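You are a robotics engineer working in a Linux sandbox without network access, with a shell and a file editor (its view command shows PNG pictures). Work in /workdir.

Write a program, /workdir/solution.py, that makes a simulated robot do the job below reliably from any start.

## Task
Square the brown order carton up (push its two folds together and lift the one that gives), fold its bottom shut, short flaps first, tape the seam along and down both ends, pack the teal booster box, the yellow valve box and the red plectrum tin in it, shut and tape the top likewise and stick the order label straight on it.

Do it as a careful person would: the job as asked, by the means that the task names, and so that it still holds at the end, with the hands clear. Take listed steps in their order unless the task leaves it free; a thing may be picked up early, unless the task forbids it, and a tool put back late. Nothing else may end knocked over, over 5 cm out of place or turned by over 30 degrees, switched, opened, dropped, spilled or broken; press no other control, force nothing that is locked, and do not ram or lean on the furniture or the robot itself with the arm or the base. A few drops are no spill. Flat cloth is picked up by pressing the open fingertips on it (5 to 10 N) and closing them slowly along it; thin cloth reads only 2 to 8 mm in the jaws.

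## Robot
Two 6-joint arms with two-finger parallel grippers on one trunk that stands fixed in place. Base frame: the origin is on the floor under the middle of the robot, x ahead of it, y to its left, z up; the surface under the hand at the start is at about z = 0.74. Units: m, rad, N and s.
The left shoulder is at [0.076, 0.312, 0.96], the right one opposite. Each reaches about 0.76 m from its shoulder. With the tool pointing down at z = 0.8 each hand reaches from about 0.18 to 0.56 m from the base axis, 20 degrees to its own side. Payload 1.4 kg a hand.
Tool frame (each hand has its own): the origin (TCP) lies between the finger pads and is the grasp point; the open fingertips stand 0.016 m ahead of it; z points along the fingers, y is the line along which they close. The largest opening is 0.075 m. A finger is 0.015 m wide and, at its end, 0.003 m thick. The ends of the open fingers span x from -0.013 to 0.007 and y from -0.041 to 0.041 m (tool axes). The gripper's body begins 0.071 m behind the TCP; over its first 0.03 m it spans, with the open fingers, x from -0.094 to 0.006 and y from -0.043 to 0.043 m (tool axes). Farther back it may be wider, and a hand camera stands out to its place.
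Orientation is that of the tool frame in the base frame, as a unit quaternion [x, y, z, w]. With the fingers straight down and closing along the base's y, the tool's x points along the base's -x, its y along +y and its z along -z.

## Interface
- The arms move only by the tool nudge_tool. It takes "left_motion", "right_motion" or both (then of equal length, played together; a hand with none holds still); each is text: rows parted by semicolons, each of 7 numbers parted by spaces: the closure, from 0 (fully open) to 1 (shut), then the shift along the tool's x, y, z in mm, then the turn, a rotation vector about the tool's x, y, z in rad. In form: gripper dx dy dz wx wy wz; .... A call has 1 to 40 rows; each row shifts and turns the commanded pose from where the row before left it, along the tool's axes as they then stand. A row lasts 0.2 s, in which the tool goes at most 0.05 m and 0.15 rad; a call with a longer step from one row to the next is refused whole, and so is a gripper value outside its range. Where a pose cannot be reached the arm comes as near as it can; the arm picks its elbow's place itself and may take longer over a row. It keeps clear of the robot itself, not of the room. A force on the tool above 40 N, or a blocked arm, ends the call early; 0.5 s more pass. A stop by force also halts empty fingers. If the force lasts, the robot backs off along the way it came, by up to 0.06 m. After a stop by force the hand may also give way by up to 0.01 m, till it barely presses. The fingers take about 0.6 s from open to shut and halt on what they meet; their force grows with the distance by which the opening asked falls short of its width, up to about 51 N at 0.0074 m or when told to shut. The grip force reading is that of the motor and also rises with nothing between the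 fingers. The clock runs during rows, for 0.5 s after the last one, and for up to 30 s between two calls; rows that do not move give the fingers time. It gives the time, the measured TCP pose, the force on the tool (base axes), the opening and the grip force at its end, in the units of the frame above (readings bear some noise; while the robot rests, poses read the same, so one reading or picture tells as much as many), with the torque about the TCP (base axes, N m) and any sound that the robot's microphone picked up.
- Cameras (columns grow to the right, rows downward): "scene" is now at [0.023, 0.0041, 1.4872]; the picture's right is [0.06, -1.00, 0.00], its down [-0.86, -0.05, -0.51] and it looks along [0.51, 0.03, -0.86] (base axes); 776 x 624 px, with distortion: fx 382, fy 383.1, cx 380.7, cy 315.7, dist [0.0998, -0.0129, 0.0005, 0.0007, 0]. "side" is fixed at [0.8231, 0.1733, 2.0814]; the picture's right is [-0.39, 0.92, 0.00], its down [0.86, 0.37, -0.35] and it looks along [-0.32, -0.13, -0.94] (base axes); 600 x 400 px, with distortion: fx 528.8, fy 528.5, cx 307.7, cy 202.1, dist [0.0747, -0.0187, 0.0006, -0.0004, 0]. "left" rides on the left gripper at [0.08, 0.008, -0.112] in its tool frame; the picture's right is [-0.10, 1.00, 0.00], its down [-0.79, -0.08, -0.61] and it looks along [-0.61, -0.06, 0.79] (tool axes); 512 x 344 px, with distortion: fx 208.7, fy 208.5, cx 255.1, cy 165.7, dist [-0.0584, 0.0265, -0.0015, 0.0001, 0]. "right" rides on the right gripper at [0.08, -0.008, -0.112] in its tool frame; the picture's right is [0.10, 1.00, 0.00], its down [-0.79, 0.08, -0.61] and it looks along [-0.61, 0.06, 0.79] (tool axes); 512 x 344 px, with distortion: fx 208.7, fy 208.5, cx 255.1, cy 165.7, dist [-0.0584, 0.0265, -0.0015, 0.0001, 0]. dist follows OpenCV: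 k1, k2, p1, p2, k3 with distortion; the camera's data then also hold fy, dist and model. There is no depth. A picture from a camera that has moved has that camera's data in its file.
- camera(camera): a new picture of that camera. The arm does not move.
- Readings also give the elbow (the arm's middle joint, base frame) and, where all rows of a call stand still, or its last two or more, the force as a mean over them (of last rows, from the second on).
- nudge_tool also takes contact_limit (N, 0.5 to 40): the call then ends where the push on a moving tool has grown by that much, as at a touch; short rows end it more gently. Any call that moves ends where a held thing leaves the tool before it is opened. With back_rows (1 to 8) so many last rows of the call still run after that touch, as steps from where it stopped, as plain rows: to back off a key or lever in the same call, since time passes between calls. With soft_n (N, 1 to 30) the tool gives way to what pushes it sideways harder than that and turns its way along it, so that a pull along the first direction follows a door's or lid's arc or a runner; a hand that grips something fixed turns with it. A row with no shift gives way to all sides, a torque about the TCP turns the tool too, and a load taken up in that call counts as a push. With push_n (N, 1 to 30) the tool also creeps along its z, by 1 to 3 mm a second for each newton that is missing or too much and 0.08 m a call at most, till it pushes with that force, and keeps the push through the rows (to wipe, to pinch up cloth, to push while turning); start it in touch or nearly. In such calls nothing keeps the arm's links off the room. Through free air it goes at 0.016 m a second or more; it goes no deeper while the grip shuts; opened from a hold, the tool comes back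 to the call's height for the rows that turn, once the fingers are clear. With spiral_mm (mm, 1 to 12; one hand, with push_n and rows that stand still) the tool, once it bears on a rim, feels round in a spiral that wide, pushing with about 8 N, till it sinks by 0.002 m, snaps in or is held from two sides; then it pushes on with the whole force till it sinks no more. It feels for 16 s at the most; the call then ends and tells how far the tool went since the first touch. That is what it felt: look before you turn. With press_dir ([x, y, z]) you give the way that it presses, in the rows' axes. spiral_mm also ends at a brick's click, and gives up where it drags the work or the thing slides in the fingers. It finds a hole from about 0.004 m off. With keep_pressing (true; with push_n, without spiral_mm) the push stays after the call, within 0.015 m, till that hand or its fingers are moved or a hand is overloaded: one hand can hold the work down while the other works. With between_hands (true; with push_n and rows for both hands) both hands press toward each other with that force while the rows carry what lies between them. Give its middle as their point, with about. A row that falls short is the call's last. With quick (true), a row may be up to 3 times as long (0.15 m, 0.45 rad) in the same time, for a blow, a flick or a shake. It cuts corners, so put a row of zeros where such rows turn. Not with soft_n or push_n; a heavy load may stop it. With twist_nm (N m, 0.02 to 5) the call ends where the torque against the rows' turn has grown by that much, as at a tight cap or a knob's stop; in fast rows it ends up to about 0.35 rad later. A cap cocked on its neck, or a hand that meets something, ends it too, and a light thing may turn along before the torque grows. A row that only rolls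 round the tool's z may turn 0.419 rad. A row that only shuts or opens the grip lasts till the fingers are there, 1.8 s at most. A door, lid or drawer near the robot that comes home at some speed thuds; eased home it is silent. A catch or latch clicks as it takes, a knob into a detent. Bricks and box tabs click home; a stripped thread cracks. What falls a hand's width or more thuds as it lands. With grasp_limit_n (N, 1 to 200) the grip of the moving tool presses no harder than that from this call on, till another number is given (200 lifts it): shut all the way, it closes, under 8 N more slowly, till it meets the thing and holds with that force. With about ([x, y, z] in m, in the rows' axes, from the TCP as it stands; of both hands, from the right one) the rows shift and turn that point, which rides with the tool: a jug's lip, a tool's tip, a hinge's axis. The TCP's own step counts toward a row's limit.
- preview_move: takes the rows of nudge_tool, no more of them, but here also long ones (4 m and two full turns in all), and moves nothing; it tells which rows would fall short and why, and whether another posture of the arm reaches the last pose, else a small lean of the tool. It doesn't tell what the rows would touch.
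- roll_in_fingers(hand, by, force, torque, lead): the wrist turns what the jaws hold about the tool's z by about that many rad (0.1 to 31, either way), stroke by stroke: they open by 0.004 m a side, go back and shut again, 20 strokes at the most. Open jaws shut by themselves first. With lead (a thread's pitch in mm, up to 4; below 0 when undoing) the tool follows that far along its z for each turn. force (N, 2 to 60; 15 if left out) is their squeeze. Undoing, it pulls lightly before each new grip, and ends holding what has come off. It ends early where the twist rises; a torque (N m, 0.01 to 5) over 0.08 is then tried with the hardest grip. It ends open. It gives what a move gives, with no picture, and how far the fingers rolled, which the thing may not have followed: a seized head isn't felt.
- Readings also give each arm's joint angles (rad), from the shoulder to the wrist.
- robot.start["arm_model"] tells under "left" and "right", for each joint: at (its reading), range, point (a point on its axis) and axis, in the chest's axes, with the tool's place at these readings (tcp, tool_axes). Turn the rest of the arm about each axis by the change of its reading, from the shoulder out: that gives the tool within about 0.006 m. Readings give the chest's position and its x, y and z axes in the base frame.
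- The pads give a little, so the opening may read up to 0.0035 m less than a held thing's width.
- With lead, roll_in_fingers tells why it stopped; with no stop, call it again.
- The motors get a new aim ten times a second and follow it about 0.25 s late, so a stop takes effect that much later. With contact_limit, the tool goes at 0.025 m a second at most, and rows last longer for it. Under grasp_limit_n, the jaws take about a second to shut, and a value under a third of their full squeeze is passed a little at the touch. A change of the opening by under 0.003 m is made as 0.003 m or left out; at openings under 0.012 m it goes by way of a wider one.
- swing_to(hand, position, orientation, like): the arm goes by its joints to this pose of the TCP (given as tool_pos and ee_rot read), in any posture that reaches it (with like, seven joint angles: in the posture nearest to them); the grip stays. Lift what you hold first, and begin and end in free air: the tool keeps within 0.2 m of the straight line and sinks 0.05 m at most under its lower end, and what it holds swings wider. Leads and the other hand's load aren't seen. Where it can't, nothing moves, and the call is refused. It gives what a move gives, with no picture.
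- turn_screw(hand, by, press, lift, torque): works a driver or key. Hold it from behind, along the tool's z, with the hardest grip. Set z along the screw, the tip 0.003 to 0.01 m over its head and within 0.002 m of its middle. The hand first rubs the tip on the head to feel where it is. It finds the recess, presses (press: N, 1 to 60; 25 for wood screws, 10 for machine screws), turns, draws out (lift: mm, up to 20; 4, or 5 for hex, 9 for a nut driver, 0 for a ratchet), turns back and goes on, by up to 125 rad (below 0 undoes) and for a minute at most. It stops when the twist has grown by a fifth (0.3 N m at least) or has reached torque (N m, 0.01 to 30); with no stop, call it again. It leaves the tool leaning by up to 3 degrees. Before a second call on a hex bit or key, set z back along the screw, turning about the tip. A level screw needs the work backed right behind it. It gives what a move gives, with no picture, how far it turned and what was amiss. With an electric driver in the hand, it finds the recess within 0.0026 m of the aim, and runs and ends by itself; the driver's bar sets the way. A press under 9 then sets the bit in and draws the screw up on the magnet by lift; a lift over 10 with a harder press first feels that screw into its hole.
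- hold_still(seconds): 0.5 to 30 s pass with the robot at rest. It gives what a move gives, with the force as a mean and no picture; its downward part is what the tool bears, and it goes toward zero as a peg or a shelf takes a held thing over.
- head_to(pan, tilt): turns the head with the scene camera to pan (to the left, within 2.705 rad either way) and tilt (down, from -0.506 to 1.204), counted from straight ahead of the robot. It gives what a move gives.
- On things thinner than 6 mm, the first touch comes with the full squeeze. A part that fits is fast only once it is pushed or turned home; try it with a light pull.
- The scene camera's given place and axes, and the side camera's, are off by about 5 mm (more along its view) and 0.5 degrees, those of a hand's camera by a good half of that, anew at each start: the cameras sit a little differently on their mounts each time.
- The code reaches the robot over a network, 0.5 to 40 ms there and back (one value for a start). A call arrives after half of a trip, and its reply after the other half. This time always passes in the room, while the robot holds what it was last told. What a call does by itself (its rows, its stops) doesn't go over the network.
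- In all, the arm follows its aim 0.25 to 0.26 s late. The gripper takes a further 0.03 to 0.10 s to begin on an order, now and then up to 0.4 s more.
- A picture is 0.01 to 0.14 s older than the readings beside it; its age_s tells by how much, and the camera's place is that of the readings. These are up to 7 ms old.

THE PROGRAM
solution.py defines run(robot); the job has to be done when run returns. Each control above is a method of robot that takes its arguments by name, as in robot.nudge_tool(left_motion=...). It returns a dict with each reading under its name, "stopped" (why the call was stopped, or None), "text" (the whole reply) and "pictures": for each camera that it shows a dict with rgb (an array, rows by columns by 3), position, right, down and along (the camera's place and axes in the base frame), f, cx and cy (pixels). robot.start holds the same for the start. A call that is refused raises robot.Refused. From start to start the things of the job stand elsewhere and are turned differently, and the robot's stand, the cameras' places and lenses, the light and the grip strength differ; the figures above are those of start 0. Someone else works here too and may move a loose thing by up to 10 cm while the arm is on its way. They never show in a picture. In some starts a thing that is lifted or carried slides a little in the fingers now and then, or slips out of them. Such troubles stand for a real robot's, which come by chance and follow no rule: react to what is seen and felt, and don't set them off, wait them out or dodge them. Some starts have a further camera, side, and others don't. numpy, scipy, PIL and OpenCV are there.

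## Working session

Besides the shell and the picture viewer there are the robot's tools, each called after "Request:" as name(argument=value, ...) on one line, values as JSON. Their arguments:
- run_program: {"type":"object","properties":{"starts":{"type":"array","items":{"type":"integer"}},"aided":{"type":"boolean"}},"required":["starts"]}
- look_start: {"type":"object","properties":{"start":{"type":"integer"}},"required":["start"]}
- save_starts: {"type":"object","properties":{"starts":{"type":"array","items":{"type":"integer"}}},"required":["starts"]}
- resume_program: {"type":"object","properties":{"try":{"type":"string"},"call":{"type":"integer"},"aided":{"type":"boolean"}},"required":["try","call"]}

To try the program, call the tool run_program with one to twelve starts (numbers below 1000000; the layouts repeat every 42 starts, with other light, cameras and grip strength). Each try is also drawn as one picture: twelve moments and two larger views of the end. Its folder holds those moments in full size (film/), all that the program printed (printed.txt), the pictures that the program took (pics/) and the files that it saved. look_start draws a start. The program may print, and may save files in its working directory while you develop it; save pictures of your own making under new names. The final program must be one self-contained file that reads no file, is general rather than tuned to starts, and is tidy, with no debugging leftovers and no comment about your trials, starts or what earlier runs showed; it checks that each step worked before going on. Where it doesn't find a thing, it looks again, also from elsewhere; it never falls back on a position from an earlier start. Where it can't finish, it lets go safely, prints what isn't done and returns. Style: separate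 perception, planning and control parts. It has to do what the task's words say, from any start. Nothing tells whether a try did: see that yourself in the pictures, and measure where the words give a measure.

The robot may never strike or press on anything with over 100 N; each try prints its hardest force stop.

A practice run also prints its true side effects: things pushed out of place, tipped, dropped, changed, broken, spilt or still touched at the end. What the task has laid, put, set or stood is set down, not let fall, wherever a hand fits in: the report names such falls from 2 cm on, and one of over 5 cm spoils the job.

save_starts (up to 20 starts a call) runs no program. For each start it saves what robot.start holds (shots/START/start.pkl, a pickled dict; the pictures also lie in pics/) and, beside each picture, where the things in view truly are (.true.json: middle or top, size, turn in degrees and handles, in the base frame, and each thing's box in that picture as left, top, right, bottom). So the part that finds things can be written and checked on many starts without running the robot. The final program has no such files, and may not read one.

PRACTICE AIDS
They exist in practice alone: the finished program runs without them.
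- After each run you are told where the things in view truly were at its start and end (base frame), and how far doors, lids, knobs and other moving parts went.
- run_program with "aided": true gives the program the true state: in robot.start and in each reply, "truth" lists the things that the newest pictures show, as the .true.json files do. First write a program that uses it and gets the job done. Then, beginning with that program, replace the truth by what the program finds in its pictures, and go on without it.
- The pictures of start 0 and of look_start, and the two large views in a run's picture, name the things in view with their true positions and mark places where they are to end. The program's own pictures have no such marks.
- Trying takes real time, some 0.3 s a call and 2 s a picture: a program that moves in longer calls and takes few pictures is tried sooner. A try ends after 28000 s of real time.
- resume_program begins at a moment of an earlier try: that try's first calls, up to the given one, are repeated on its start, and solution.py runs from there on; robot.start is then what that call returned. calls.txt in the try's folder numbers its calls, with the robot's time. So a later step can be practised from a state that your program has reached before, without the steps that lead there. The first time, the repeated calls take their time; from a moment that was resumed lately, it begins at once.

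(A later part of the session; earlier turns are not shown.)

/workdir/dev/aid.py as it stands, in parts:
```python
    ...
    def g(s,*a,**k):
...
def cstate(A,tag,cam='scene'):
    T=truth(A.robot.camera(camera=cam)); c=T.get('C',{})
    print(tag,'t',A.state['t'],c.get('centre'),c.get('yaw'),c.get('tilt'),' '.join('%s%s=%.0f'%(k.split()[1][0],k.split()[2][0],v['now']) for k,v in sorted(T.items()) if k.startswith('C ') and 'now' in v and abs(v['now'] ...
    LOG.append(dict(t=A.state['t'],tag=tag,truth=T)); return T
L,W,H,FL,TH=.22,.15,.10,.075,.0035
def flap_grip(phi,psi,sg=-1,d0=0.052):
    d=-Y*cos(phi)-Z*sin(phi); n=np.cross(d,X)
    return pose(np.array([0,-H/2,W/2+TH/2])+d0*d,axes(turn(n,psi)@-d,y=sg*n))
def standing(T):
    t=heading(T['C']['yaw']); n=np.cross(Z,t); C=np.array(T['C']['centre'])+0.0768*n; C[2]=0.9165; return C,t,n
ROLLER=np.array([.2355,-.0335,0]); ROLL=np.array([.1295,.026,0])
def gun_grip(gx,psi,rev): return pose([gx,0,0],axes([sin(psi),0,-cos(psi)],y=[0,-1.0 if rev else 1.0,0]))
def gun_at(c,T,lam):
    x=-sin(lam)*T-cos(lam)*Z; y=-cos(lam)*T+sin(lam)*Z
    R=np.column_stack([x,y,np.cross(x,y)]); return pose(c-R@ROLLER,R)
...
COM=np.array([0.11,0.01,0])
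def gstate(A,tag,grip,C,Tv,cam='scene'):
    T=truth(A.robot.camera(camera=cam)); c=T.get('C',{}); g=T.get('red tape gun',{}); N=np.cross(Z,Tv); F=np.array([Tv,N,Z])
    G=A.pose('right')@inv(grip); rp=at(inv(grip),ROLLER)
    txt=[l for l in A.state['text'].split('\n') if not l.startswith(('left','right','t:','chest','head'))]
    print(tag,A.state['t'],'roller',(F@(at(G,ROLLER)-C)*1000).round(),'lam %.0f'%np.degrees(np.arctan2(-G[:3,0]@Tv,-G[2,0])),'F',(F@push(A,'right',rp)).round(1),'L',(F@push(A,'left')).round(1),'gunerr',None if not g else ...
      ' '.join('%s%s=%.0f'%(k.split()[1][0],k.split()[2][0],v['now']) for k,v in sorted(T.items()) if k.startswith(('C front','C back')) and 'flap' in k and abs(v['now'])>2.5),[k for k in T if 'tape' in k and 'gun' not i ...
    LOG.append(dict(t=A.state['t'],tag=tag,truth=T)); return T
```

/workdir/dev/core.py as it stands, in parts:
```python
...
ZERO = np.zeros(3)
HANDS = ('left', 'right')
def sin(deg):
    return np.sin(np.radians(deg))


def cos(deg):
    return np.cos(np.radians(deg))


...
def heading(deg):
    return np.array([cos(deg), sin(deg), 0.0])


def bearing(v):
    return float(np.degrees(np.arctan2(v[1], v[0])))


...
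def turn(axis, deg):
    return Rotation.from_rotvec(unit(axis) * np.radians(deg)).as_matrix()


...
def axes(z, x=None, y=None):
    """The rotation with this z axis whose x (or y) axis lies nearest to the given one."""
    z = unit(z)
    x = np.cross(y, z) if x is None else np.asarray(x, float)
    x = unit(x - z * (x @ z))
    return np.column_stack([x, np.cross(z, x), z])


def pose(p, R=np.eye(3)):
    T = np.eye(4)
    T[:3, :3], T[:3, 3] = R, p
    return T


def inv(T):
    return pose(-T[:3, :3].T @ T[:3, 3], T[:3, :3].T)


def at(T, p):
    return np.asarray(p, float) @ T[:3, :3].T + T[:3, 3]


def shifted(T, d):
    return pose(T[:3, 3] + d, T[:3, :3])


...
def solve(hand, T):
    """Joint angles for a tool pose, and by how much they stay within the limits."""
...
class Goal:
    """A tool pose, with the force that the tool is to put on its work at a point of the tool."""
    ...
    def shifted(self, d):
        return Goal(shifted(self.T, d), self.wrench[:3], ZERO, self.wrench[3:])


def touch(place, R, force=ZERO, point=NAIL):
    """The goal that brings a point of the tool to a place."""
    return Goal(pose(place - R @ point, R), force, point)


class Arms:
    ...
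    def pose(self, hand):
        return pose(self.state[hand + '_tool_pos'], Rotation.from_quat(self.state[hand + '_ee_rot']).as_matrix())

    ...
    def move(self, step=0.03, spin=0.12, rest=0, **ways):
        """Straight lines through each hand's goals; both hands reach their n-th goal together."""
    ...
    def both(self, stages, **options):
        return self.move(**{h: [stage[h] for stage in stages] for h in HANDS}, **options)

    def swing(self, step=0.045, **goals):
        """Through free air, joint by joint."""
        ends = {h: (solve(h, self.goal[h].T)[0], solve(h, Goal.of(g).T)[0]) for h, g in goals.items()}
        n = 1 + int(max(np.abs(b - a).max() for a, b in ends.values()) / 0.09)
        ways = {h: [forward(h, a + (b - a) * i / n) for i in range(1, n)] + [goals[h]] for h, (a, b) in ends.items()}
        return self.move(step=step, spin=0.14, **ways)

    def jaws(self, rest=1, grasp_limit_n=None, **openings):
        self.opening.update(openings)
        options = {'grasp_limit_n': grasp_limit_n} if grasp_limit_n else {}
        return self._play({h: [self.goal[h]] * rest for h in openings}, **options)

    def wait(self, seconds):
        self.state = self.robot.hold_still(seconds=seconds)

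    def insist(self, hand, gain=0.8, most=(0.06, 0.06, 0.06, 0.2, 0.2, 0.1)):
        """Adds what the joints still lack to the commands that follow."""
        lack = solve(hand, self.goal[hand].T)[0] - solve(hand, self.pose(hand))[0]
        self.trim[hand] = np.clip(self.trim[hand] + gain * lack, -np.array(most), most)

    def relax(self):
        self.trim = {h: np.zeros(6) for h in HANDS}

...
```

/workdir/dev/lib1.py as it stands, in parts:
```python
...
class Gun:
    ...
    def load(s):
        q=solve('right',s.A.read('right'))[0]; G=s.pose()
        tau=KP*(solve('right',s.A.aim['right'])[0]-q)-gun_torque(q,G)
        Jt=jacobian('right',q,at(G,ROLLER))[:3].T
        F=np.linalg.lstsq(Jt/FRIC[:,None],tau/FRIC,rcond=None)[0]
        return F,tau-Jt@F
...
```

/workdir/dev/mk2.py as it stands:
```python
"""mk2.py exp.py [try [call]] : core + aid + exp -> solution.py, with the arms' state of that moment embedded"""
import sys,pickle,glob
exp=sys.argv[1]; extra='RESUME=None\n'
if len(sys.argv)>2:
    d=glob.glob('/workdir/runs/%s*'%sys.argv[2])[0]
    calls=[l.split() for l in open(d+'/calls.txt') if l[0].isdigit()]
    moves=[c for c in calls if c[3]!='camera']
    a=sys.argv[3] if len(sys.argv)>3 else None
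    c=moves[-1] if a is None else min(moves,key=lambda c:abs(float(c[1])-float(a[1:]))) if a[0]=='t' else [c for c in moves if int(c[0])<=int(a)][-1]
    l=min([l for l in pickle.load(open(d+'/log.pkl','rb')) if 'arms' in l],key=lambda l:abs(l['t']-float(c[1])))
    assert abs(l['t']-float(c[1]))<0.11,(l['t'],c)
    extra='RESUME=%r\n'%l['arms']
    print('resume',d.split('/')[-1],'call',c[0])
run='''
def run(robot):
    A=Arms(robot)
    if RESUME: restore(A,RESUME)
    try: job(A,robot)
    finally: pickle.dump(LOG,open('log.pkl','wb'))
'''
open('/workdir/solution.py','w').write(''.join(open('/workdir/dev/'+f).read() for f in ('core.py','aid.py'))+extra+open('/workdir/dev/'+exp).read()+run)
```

View /workdir/tmp/a.png

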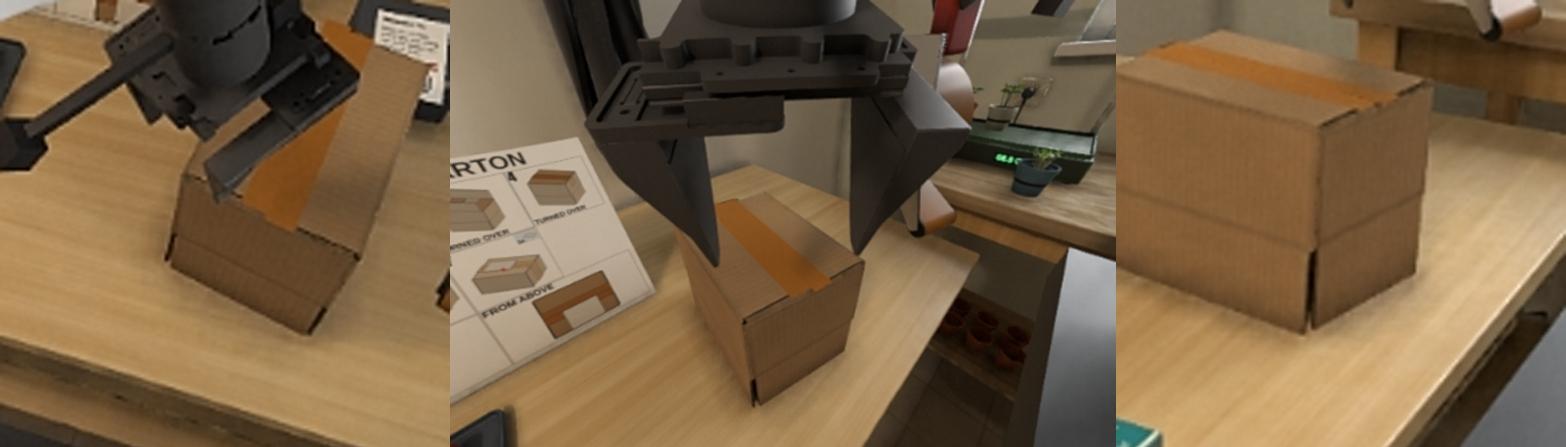

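```bash
cd /workdir; cat > dev/e27.py <<'E'
def job(A,robot):
    state=lambda tag: cstate(A,tag)
    T=state('start'); C,t,n=standing(T)
    C1=np.array([.43,-.02,0]); a0=bearing(-t); g=flap_grip(-2,45)
    B=lambda f,lift=0: pose([*(C+f*(C1-C))[:2],.866+lift],turn(Z,a0+f*(150-a0))@turn(X,-90))
    G=B(0)@g
    A.opening.update(left=.04)
    A.swing(left=shifted(G,0.07*Z),right=pose([.33,-.33,.98],axes([.5,0,-.86],x=-X)))
    A.move(left=G,step=0.015)
    A.jaws(left=0,rest=2)
    A.move(left=[B(f,0.003)@g for f in np.linspace(0,1,8)]+[B(1)@g],step=0.02,spin=0.08)
    A.jaws(left=.04); A.move(left=A.goal['left'].shifted(0.06*Z)); T=state('free')
    C,t,n=standing(T); C[2]=.9175
    def press(phi,p,d=0.058,off=0,F=7):
        out={}
        for h,e,a in (('left',n,heading(-70)),('right',-n,n)):
            along=cos(phi)*Z-sin(phi)*e; o=sin(phi)*Z+cos(phi)*e
            R=axes(cos(p)*a-sin(p)*Z,x=-a)
            out[h]=touch(C+e*0.0768+d*along+(TH/2+.003+off)*o,R,-F*o*(off==0))
        return out
    P=press(0,45,off=0.03); A.opening.update(left=0)
    A.move(left=A.goal['left'].shifted(0.15*n))
    A.swing(**{h:g.shifted(0.04*Z) for h,g in P.items()}); A.move(**P)
    A.both([press(0,45,F=3),press(10,45,F=6)],step=0.008)
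    for phi in (18,26,35,45,57,70):
        A.both([press(phi,45,d=.058-.006*phi/70,F=6.5+phi/25)],step=0.008)
        for h in HANDS: A.insist(h)
    state('70')
    A.both([press(90,47,d=0.045,F=9)],step=0.01); state('90')
    A.wait(9); A.relax()
    A.both([press(70,47,d=0.045,off=0.005),press(40,47,off=0.04)],step=0.015); T=state('free')
    C,t,n=standing(T); C[2]=.919; Tv=-t; N=np.cross(Z,Tv)
    R=axes(cos(60)*t-sin(60)*Z,x=-t); P=C+0.05*Tv
    A.opening.update(left=.06,right=.06)
    G0=pose([0.402,-0.317,0.769]); nat=gun_grip(0.03,10,False); rev=gun_grip(0.035,15,True)
    A.move(left=A.goal['left'].shifted(0.05*Z),right=A.goal['right'].shifted(0.03*Z-0.05*n))
    A.swing(left=touch(P+0.07*Z,R),right=shifted(G0@nat,0.15*Z))
    A.move(left=[touch(P+0.035*Z,R,-4*Z),touch(P+0.015*Z,R,-10*Z),touch(P,R,-16*Z)],step=0.008); state('down')
    A.move(right=G0@nat,rest=1); A.jaws(right=0,rest=2); A.load['right']=(4,at(inv(nat),COM))
    A.move(right=shifted(G0@nat,0.04*Z),step=0.015)
    G1=pose(np.array([0.50,-0.30,0.769])-turn(Z,60)@ROLL,turn(Z,60))
    A.move(right=shifted(G1@nat,0.04*Z),step=0.02,spin=0.08); A.move(right=G1@nat,step=0.01); A.load['right']=(0,ZERO); A.move(right=G1@nat,rest=1)
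    G1=A.pose('right')@inv(nat)
    A.jaws(right=.06); A.move(right=shifted(G1@nat,0.09*Z))
    G1=pose([*G1[:2,3],0.769],turn(Z,bearing(G1[:3,0])))
    A.swing(right=shifted(G1@rev,0.09*Z)); A.move(right=G1@rev,rest=1); print(solve('right',G1@rev))
    A.jaws(right=0,rest=2); A.load['right']=(4,at(inv(rev),COM))
    A.move(right=shifted(G1@rev,0.2*Z),step=0.02)
    rp=at(inv(rev),ROLLER)
    def gun(s,z,lam,Ft=0,Fz=0,lat=0): return Goal(gun_at(C+s*Tv+z*Z+lat*N,Tv,lam)@rev,Ft*Tv+Fz*Z,rp)
    A.swing(right=gun(-.16,.0,20,lat=.12),step=0.025); gstate(A,'stage',rev,C,Tv)
    A.move(right=gun(-.155,-.05,3,lat=-.004),step=0.015,rest=1); gstate(A,'ready',rev,C,Tv)
E
python3 dev/mk2.py e27.py 035
```

```text
resume 035_start8 call 72
```

Request:
resume_program(try="035_start8", call=72, aided=true)

```text
start 8: the program ran to its end; ended at 176 s after 44 calls; force stops 0; side effects: mo carton left bottom is still touched; mo gun is still touched; mo carton back bottom is still touched; mo carton front bottom is still touched; picture: runs/044_start8/film.png
truly, at the start (base frame, m): brown order carton middle [0.465, 0.09, 0.742], turned -90.0 degrees; teal booster box middle [0.403, 0.35, 0.765], turned -90.0 degrees; brown order carton inside top [0.42, 0.09, 0.818], turned -90.0 degrees; yellow valve box middle [0.486, 0.35, 0.764], turned -90.0 degrees; red plectrum tin middle [0.568, 0.35, 0.755], turned -90.0 degrees; order label middle [0.669, -0.15, 0.815], turned -90.0 degrees; brown order carton back bottom flap middle [0.376, -0.06, 0.751], turned to 0.0 degrees (shut 90.0, open 0.0); brown order carton front bottom flap middle [0.376, 0.09, 0.742], turned to 0.0 degrees (shut 90.0, open 0.0); brown order carton left bottom flap middle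 [0.38, 0.125, 0.748], turned to 0.0 degrees (shut 90.0, open 0.0); brown order carton back wall middle [0.465, -0.06, 0.751], turned to 178.0 degrees (shut 90.0, open 0.0); order tray middle [0.485, 0.35, 0.746], turned -90.0 degrees; brown order carton left wall middle [0.465, 0.125, 0.748], turned to 2.0 degrees (shut 90.0, open 0.0); brown order carton back top flap middle [0.554, -0.06, 0.751], turned to 0.0 degrees (shut 90.0, open 0.0); brown order carton left top flap middle [0.55, 0.125, 0.748], turned to 0.0 degrees (shut 90.0, open 0.0); brown order carton front top flap middle [0.554, 0.09, 0.742], turned to 0.0 degrees (shut 90.0, open 0.0); red tape gun middle [0.496, -0.3, 0.769], turned 0.0 degrees
truly, at the end (base frame, m): brown order carton middle [0.417, -0.011, 0.866], turned -35.0 degrees; teal booster box middle [0.403, 0.35, 0.765], turned -90.0 degrees; brown order carton inside top [0.461, 0.052, 0.911], turned -35.0 degrees; yellow valve box middle [0.486, 0.35, 0.764], turned -90.0 degrees; red plectrum tin middle [0.568, 0.35, 0.755], turned -90.0 degrees; order label middle [0.669, -0.15, 0.815], turned -90.0 degrees; brown order carton left bottom flap middle [0.397, 0.096, 0.891], turned to 124.8 degrees (shut 90.0, open 0.0); brown order carton left wall middle [0.373, 0.115, 0.866], turned to 87.4 degrees (shut 90.0, open 0.0); red tape gun middle [0.62, -0.073, 1.006], turned -97.0 degrees; brown order carton front bottom flap middle [0.411, -0.018, 0.954], turned to -14.0 degrees (shut 90.0, open 0.0); brown order carton back bottom flap middle [0.495, 0.089, 0.943], turned to 45.9 degrees (shut 90.0, open 0.0); brown order carton left top flap middle [0.373, 0.114, 0.781], turned to 1.1 degrees (shut 90.0, open 0.0); brown order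 carton back wall middle [0.511, 0.111, 0.866], turned to 92.6 degrees (shut 90.0, open 0.0); brown order carton right bottom flap middle [0.525, 0.009, 0.907], turned to 98.6 degrees (shut 90.0, open 0.0); brown order carton front top flap middle [0.416, -0.012, 0.778], turned to -1.5 degrees (shut 90.0, open 0.0); brown order carton back top flap middle [0.508, 0.106, 0.777], turned to 7.5 degrees (shut 90.0, open 0.0)
truly, parts that move: brown order carton back bottom flap turns from 90 (shut) to 0 (open) degrees: 0 at the start, -5.1 to 63.4 on the way, 45.9 at the end; brown order carton front bottom flap turns from 90 (shut) to 0 (open) degrees: 0 at the start, -14 to 14.5 on the way, -14 at the end; brown order carton left bottom flap turns from 90 (shut) to 0 (open) degrees: 0 at the start, 0 to 124.8 on the way, 124.8 at the end; brown order carton back wall turns from 90 (shut) to 0 (open) degrees: 178 at the start, 92 to 178 on the way, 92.6 at the end; brown order carton left wall turns from 90 (shut) to 0 (open) degrees: 2 at the start, 2 to 88 on the way, 87.4 at the end; brown order carton back top flap turns from 90 (shut) to 0 (open) degrees: 0 at the start, 0 to 7.7 on the way, 7.5 at the end; brown order carton left top flap turns from 90 (shut) to 0 (open) degrees: 0 at the start, 0 to 1.1 on the way, 1.1 at the end; brown order carton front top flap turns from 90 (shut) to 0 (open) degrees: 0 at the start, -1.6 to 0.8 on the way, -1.5 at the end
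start t 94.2 [0.331, 0.002, 0.866] -90.0 90 bb=-5 lb=93 lw=88 rb=99 miss [ 1 -1 -1] [ 1  0 -1]
free t 106.6 [0.386, -0.085, 0.866] -30.0 90 bb=-5 lb=93 lw=87 rb=99 miss [ 3 -2 10] [ 0 -1  1]
70 t 119.2 [0.411, -0.035, 0.866] -32.0 90 bb=42 lb=93 lw=88 rb=99 miss [-19  -5 -23] [ 2  6 -4]
90 t 120.1 [0.412, -0.034, 0.868] -32.0 90 bb=40 lb=93 lw=88 rb=99 miss [-11   3 -12] [4 6 5]
free t 132.0 [0.411, -0.032, 0.866] -32.0 90 bb=36 lb=93 lw=88 rb=99 miss [0 0 1] [0 0 0]
down t 139.3 [0.417, -0.011, 0.866] -35.0 90 bb=45 bt=8 fb=-13 lb=123 lw=87 rb=99 miss [-22  18 -20] [-1 -2  1]
(array([-0.43 ,  0.794,  1.667,  0.656,  1.31 ,  1.662]), np.float64(0.39749489257534165))
stage 172.8 roller [-157.  122.   -1.] lam 19 F [-0.5 -1.1 -0.5] L [ -1.    0.4 -14.6] gunerr [ 0.  2. -7.] C [0.417, -0.011, 0.866] -35.0 90 bb=46 bt=8 fb=-14 [] 
ready 175.6 roller [-155.   -1.  -51.] lam 3 F [ 0.2 -0.4 -0.8] L [ -1.    0.4 -14.5] gunerr [-1.  3. -6.] C [0.417, -0.011, 0.866] -35.0 90 bb=46 bt=8 fb=-14 []
```

```bash
cd /workdir; ls; ls dev tmp
```

```text
dev
pics
runs
shots
solution.py
start0
tmp
dev:
aid.py
core.py
e1.py
e10.py
e11.py
e12.py
e13.py
e14.py
e15.py
e16.py
e17.py
e18.py
e19.py
e2.py
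e20.py
e21.py
e22.py
e23.py
e24.py
e25.py
e26.py
e27.py
e3.py
e4.py
e5.py
e6.py
e7.py
e8.py
e9.py
fric.py
kin.py
lg.py
lg2.py
lib0.py
lib1.py
mk.py
mk2.py
mont.py
s1.py
s2.py
s3.py
s4.py
stiff.py
stiff2.py

tmp:
a.png
b.png
body.py
ortho.py
s5.py
s6.py
s7.py
s8.py
z.py
```

```bash
cd /workdir; cat dev/core.py; cat dev/aid.py; cat dev/mk2.py
```

```text
import numpy as np
import cv2
from scipy.spatial.transform import Rotation

# ======================================================================================
# Geometry
# ======================================================================================
X, Y, Z = np.eye(3)
ZERO = np.zeros(3)
HANDS = ('left', 'right')


def sin(deg):
    return np.sin(np.radians(deg))


def cos(deg):
    return np.cos(np.radians(deg))


def unit(v):
    return np.asarray(v, float) / np.linalg.norm(v)


def heading(deg):
    return np.array([cos(deg), sin(deg), 0.0])


def bearing(v):
    return float(np.degrees(np.arctan2(v[1], v[0])))


def wrap(deg, period=360):
    return (deg + period / 2) % period - period / 2


def turn(axis, deg):
    return Rotation.from_rotvec(unit(axis) * np.radians(deg)).as_matrix()


def rotvec(R):
    return Rotation.from_matrix(R).as_rotvec()


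def axes(z, x=None, y=None):
    """The rotation with this z axis whose x (or y) axis lies nearest to the given one."""
    z = unit(z)
    x = np.cross(y, z) if x is None else np.asarray(x, float)
    x = unit(x - z * (x @ z))
    return np.column_stack([x, np.cross(z, x), z])


def pose(p, R=np.eye(3)):
    T = np.eye(4)
    T[:3, :3], T[:3, 3] = R, p
    return T


def inv(T):
    return pose(-T[:3, :3].T @ T[:3, 3], T[:3, :3].T)


def at(T, p):
    return np.asarray(p, float) @ T[:3, :3].T + T[:3, 3]


def shifted(T, d):
    return pose(T[:3, 3] + d, T[:3, :3])


def blend(A, B, f):
    spin = Rotation.from_rotvec(f * rotvec(A[:3, :3].T @ B[:3, :3])).as_matrix()
    return pose(A[:3, 3] + f * (B[:3, 3] - A[:3, 3]), A[:3, :3] @ spin)


def steps_between(A, B, step, spin):
    D = inv(A) @ B
    return max(1, int(np.ceil(max(np.linalg.norm(D[:3, 3]) / step, np.linalg.norm(rotvec(D[:3, :3])) / spin))))


# ======================================================================================
# The robot's arms
# ======================================================================================
LOW = np.array([-2.583, -1.536, 0.40, -1.536, 0.035, -2.059])
HIGH = np.array([3.019, 2.059, 3.054, 1.536, 3.107, 2.059])
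UPPER_ARM, FOREARM, ELBOW_CRANK = 0.264, 0.25224, 0.24018
STIFFNESS = np.array([80.0, 80.0, 80.0, 10.0, 10.0, 10.0])         # N m / rad
JOINT_LAG = np.array([0.0055, 0.015, 0.0145, 0.015, 0.0145, 0.012])  # rad lost to friction
JOINT_SAG = np.array([0.0, 0.002, 0.003, 0.0, 0.0, 0.0])
JAWS = 0.075
NAIL = np.array([-0.003, 0.0, 0.016])                              # middle of the fingertips, tool frame


def side(hand):
    return 1 if hand == 'right' else -1


def shoulder(hand):
    return np.array([0.06, -0.3 * side(hand), 0.9601])


def solve(hand, T):
    """Joint angles for a tool pose, and by how much they stay within the limits."""
    s, x, z = side(hand), T[:3, 0], T[:3, 2]
    rel = T[:3, 3] - 0.1663 * z - 0.044 * x - shoulder(hand)
    azimuth = np.arctan2(rel[1], rel[0])
    out, across = heading(np.degrees(azimuth)), heading(np.degrees(azimuth) + 90)
    yaw, pitch = np.arcsin(np.clip(z @ across, -1, 1)), np.arctan2(-z[2], z @ out)
    x0 = np.cross(across, out * np.cos(pitch) - Z * np.sin(pitch))
    roll = np.arctan2(x @ np.cross(z, x0), x @ x0)
    r, up = np.hypot(rel[0], rel[1]) - 0.02 - 0.074 * np.cos(pitch), rel[2] + 0.074 * np.sin(pitch)
    a, b, span = UPPER_ARM, FOREARM, np.hypot(r, up)
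    d = np.clip(span, 0.02, a + b - 1e-6)
    q2 = np.arctan2(r, up) - np.arccos(np.clip((a * a + d * d - b * b) / (2 * a * d), -1, 1))
    q3 = np.pi - np.arccos(np.clip((a * a + b * b - d * d) / (2 * a * b), -1, 1)) + ELBOW_CRANK
    q = np.array([s * azimuth, q2, q3, pitch - q2 - q3 + np.pi / 2, np.pi / 2 - s * yaw, s * roll])
    return q, min((q - LOW).min(), (HIGH - q).min(), (a + b - span - 0.005) * 8)


def chain(hand, q):
    """The tool pose, a point on each joint's axis, and those axes."""
    s = side(hand)
    out, across = heading(np.degrees(s * q[0])), heading(np.degrees(s * q[0]) + 90)

    def pitched(angle):
        return out * np.cos(angle) - Z * np.sin(angle)

    base = shoulder(hand)
    second = base + 0.02 * out
    elbow = second + UPPER_ARM * pitched(q[1] - np.pi / 2)
    fourth = elbow + FOREARM * pitched(q[1] + q[2] - np.pi / 2 - ELBOW_CRANK)
    d = pitched(q[1] + q[2] + q[3] - np.pi / 2)
    wrist, yaw = fourth + 0.074 * d, -s * (q[4] - np.pi / 2)
    z, x0 = d * np.cos(yaw) + across * np.sin(yaw), np.cross(across, d)
    x = x0 * np.cos(s * q[5]) + np.cross(z, x0) * np.sin(s * q[5])
    tool = pose(wrist + 0.1663 * z + 0.044 * x, np.column_stack([x, np.cross(z, x), z]))
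    return tool, np.array([base, second, elbow, fourth, wrist, wrist]), np.array([s * Z, across, across, across, s * x0, s * z])


def forward(hand, q):
    return chain(hand, q)[0]


def jacobian(hand, q, point=ZERO):
    """Of a point given in the tool frame."""
    tool, points, joint_axes = chain(hand, q)
    return np.vstack([np.cross(joint_axes, at(tool, point) - points).T, joint_axes.T])


class Goal:
    """A tool pose, with the force that the tool is to put on its work at a point of the tool."""

    def __init__(self, T, force=ZERO, point=NAIL, torque=ZERO):
        self.T = T
        self.wrench = np.concatenate([force, np.cross(T[:3, :3] @ point, force) + torque])

    @classmethod
    def of(cls, goal):
        return goal if isinstance(goal, cls) else cls(goal)

    def towards(self, other, f):
        wrench = self.wrench + f * (other.wrench - self.wrench)
        return Goal(blend(self.T, other.T, f), wrench[:3], ZERO, wrench[3:])

    def shifted(self, d):
        return Goal(shifted(self.T, d), self.wrench[:3], ZERO, self.wrench[3:])


def touch(place, R, force=ZERO, point=NAIL):
    """The goal that brings a point of the tool to a place."""
    return Goal(pose(place - R @ point, R), force, point)


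class Arms:
    """Drives both arms. The joints are springs with friction, so the command leads each goal by the
    deflection that its force, the load in the hand and the friction will cause."""

    def __init__(self, robot):
        self.robot, self.state = robot, robot.start
        self.aim, self.goal, self.slack, self.trim = {}, {}, {}, {}
        self.opening = {h: JAWS for h in HANDS}
        self.load = {h: (0.0, ZERO) for h in HANDS}
        for hand in HANDS:
            self._take_over(hand, self.pose(hand))

    def _take_over(self, hand, T):
        self.aim[hand], self.goal[hand] = T, Goal(T)
        self.slack[hand], self.trim[hand] = np.zeros(6), np.zeros(6)

    def pose(self, hand):
        return pose(self.state[hand + '_tool_pos'], Rotation.from_quat(self.state[hand + '_ee_rot']).as_matrix())

    def tip(self, hand, point=NAIL):
        return at(self.pose(hand), point)

    def width(self, hand):
        return self.state[hand + '_width']

    def _command(self, hand, goal):
        q, before = solve(hand, goal.T)[0], solve(hand, self.goal[hand].T)[0]
        self.goal[hand] = goal
        self.slack[hand] = np.clip(self.slack[hand] + (q - before) / 0.004, -1, 1)
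        weight, centre = self.load[hand]
        torque = jacobian(hand, q).T @ goal.wrench + jacobian(hand, q, centre)[2] * weight
        q = q + torque / STIFFNESS + JOINT_LAG * self.slack[hand] - JOINT_SAG + self.trim[hand]
        return forward(hand, np.clip(q, LOW + 0.02, HIGH - 0.02))

    def _play(self, paths, **options):
        """Sends goals, one a row. False if a force or a block ended the motion."""
        rows = {h: [] for h in paths}
        for goals in zip(*paths.values()):
            aims = {h: self._command(h, g) for h, g in zip(paths, goals)}
            n = max(steps_between(self.aim[h], aims[h], 0.048, 0.145) for h in paths)
            for h in paths:
                way = [blend(self.aim[h], aims[h], i / n) for i in range(n + 1)]
                for A, B in zip(way, way[1:]):
                    D = inv(A) @ B
                    row = (1 - self.opening[h] / JAWS, *D[:3, 3] * 1000, *rotvec(D[:3, :3]))
                    rows[h].append(' '.join('%.5f' % v for v in row))
                self.aim[h] = aims[h]
        for i in range(0, len(rows[h]), 40):
            self.state = self.robot.nudge_tool(**{h + '_motion': ';'.join(r[i:i + 40]) for h, r in rows.items()}, **options)
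            if self.state['stopped']:
                for h in HANDS:
                    self._take_over(h, self.pose(h))
                return False
        return True

    def move(self, step=0.03, spin=0.12, rest=0, **ways):
        """Straight lines through each hand's goals; both hands reach their n-th goal together."""
        given = {h: ways.pop(h) for h in HANDS if h in ways}
        given = {h: [Goal.of(g) for g in (w if isinstance(w, list) else [w])] for h, w in given.items()}
        paths = {h: [self.goal[h]] for h in given}
        for k in range(max(map(len, given.values()))):
            legs = {h: (paths[h][-1], w[min(k, len(w) - 1)]) for h, w in given.items()}
            n = max(max(steps_between(a.T, b.T, step, spin), int(np.ceil(np.linalg.norm((a.wrench - b.wrench)[:3]) / 3)))
                    for a, b in legs.values())
            for h, (a, b) in legs.items():
                paths[h] += [a.towards(b, (i + 1) / n) for i in range(n)]
        return self._play({h: p[1:] + p[-1:] * rest for h, p in paths.items()}, **ways)

    def both(self, stages, **options):
        return self.move(**{h: [stage[h] for stage in stages] for h in HANDS}, **options)

    def swing(self, step=0.045, **goals):
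        """Through free air, joint by joint."""
        ends = {h: (solve(h, self.goal[h].T)[0], solve(h, Goal.of(g).T)[0]) for h, g in goals.items()}
        n = 1 + int(max(np.abs(b - a).max() for a, b in ends.values()) / 0.09)
        ways = {h: [forward(h, a + (b - a) * i / n) for i in range(1, n)] + [goals[h]] for h, (a, b) in ends.items()}
        return self.move(step=step, spin=0.14, **ways)

    def jaws(self, rest=1, grasp_limit_n=None, **openings):
        self.opening.update(openings)
        options = {'grasp_limit_n': grasp_limit_n} if grasp_limit_n else {}
        return self._play({h: [self.goal[h]] * rest for h in openings}, **options)

    def wait(self, seconds):
        self.state = self.robot.hold_still(seconds=seconds)

    def insist(self, hand, gain=0.8, most=(0.06, 0.06, 0.06, 0.2, 0.2, 0.1)):
        """Adds what the joints still lack to the commands that follow."""
        lack = solve(hand, self.goal[hand].T)[0] - solve(hand, self.pose(hand))[0]
        self.trim[hand] = np.clip(self.trim[hand] + gain * lack, -np.array(most), most)

    def relax(self):
        self.trim = {h: np.zeros(6) for h in HANDS}

    def miss(self, hand, point=NAIL):
        """Where the point is, from where it should be."""
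        return self.tip(hand, point) - at(self.goal[hand].T, point)

import pickle
np.set_printoptions(precision=3, suppress=True, linewidth=200)
LOG=[]
def _logged(f):
    def g(s,*a,**k):
        if f.__name__=='_play':
            for h,p in a[0].items():
                m=min(p,key=lambda g:solve(h,g.T)[1]); q,v=solve(h,m.T)
                if v<0: print('  ! reach',h,round(v,3),q)
        r=f(s,*a,**k)
        extra=s.state['stopped'] or s.state['text'].split('t: ')[0]
        if extra: print('  !',extra[:200])
        LOG.append(dict(t=s.state['t'],arms=pickle.dumps({k:({h:(g.T,g.wrench) for h,g in v.items()} if k=='goal' else v) for k,v in s.__dict__.items() if k not in('robot','state')},0),state={k:v for k,v in s.state.items() if k not in('pictures','text','truth')}))
        return r
    return g
Arms._play=_logged(Arms._play); Arms.wait=_logged(Arms.wait)
def restore(A,blob):
    d=pickle.loads(blob); d['goal']={h:Goal(T,w[:3],ZERO,w[3:]) for h,(T,w) in d['goal'].items()}; A.__dict__.update(d)
def truth(rep): return {t['name'].replace('brown order carton','C'):t for t in rep['truth']}
def cstate(A,tag,cam='scene'):
    T=truth(A.robot.camera(camera=cam)); c=T.get('C',{})
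    print(tag,'t',A.state['t'],c.get('centre'),c.get('yaw'),c.get('tilt'),' '.join('%s%s=%.0f'%(k.split()[1][0],k.split()[2][0],v['now']) for k,v in sorted(T.items()) if k.startswith('C ') and 'now' in v and abs(v['now'])>2.5 and k not in('C back wall','C right wall')),'miss',*[(A.miss(h)*1000).round().astype(int) for h in HANDS])
    LOG.append(dict(t=A.state['t'],tag=tag,truth=T)); return T
L,W,H,FL,TH=.22,.15,.10,.075,.0035
def flap_grip(phi,psi,sg=-1,d0=0.052):
    d=-Y*cos(phi)-Z*sin(phi); n=np.cross(d,X)
    return pose(np.array([0,-H/2,W/2+TH/2])+d0*d,axes(turn(n,psi)@-d,y=sg*n))
def standing(T):
    t=heading(T['C']['yaw']); n=np.cross(Z,t); C=np.array(T['C']['centre'])+0.0768*n; C[2]=0.9165; return C,t,n
ROLLER=np.array([.2355,-.0335,0]); ROLL=np.array([.1295,.026,0])
def gun_grip(gx,psi,rev): return pose([gx,0,0],axes([sin(psi),0,-cos(psi)],y=[0,-1.0 if rev else 1.0,0]))
def gun_at(c,T,lam):
    x=-sin(lam)*T-cos(lam)*Z; y=-cos(lam)*T+sin(lam)*Z
    R=np.column_stack([x,y,np.cross(x,y)]); return pose(c-R@ROLLER,R)
def sync(A,h,G):
    A.state=A.robot.swing_to(hand=h,position=list(G[:3,3]),orientation=list(Rotation.from_matrix(G[:3,:3]).as_quat())); A._take_over(h,G)
FRIC=np.array([.6,1.2,1.2,.15,.15,.12])
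def push(A,h,point=NAIL):
    q=solve(h,A.pose(h))[0]; w,c=A.load[h]
    tau=STIFFNESS*(solve(h,A.aim[h])[0]-q-JOINT_LAG*A.slack[h]*0.7+JOINT_SAG)-jacobian(h,q,c)[2]*w
    return np.linalg.lstsq(jacobian(h,q,point)[:3].T/FRIC[:,None],tau/FRIC,rcond=None)[0]
COM=np.array([0.11,0.01,0])
def gstate(A,tag,grip,C,Tv,cam='scene'):
    T=truth(A.robot.camera(camera=cam)); c=T.get('C',{}); g=T.get('red tape gun',{}); N=np.cross(Z,Tv); F=np.array([Tv,N,Z])
    G=A.pose('right')@inv(grip); rp=at(inv(grip),ROLLER)
    txt=[l for l in A.state['text'].split('\n') if not l.startswith(('left','right','t:','chest','head'))]
    print(tag,A.state['t'],'roller',(F@(at(G,ROLLER)-C)*1000).round(),'lam %.0f'%np.degrees(np.arctan2(-G[:3,0]@Tv,-G[2,0])),'F',(F@push(A,'right',rp)).round(1),'L',(F@push(A,'left')).round(1),'gunerr',None if not g else (F@(np.array(g['centre'])-at(G,[.094,.017,0]))*1000).round(),'C',c.get('centre'),c.get('yaw'),c.get('tilt'),
      ' '.join('%s%s=%.0f'%(k.split()[1][0],k.split()[2][0],v['now']) for k,v in sorted(T.items()) if k.startswith(('C front','C back')) and 'flap' in k and abs(v['now'])>2.5),[k for k in T if 'tape' in k and 'gun' not in k],txt or '')
    LOG.append(dict(t=A.state['t'],tag=tag,truth=T)); return T
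"""mk2.py exp.py [try [call]] : core + aid + exp -> solution.py, with the arms' state of that moment embedded"""
import sys,pickle,glob
exp=sys.argv[1]; extra='RESUME=None\n'
if len(sys.argv)>2:
    d=glob.glob('/workdir/runs/%s*'%sys.argv[2])[0]
    calls=[l.split() for l in open(d+'/calls.txt') if l[0].isdigit()]
    moves=[c for c in calls if c[3]!='camera']
    a=sys.argv[3] if len(sys.argv)>3 else None
    c=moves[-1] if a is None else min(moves,key=lambda c:abs(float(c[1])-float(a[1:]))) if a[0]=='t' else [c for c in moves if int(c[0])<=int(a)][-1]
    l=min([l for l in pickle.load(open(d+'/log.pkl','rb')) if 'arms' in l],key=lambda l:abs(l['t']-float(c[1])))
    assert abs(l['t']-float(c[1]))<0.11,(l['t'],c)
    extra='RESUME=%r\n'%l['arms']
    print('resume',d.split('/')[-1],'call',c[0])
run='''
def run(robot):
    A=Arms(robot)
    if RESUME: restore(A,RESUME)
    try: job(A,robot)
    finally: pickle.dump(LOG,open('log.pkl','wb'))
'''
open('/workdir/solution.py','w').write(''.join(open('/workdir/dev/'+f).read() for f in ('core.py','aid.py'))+extra+open('/workdir/dev/'+exp).read()+run)
```

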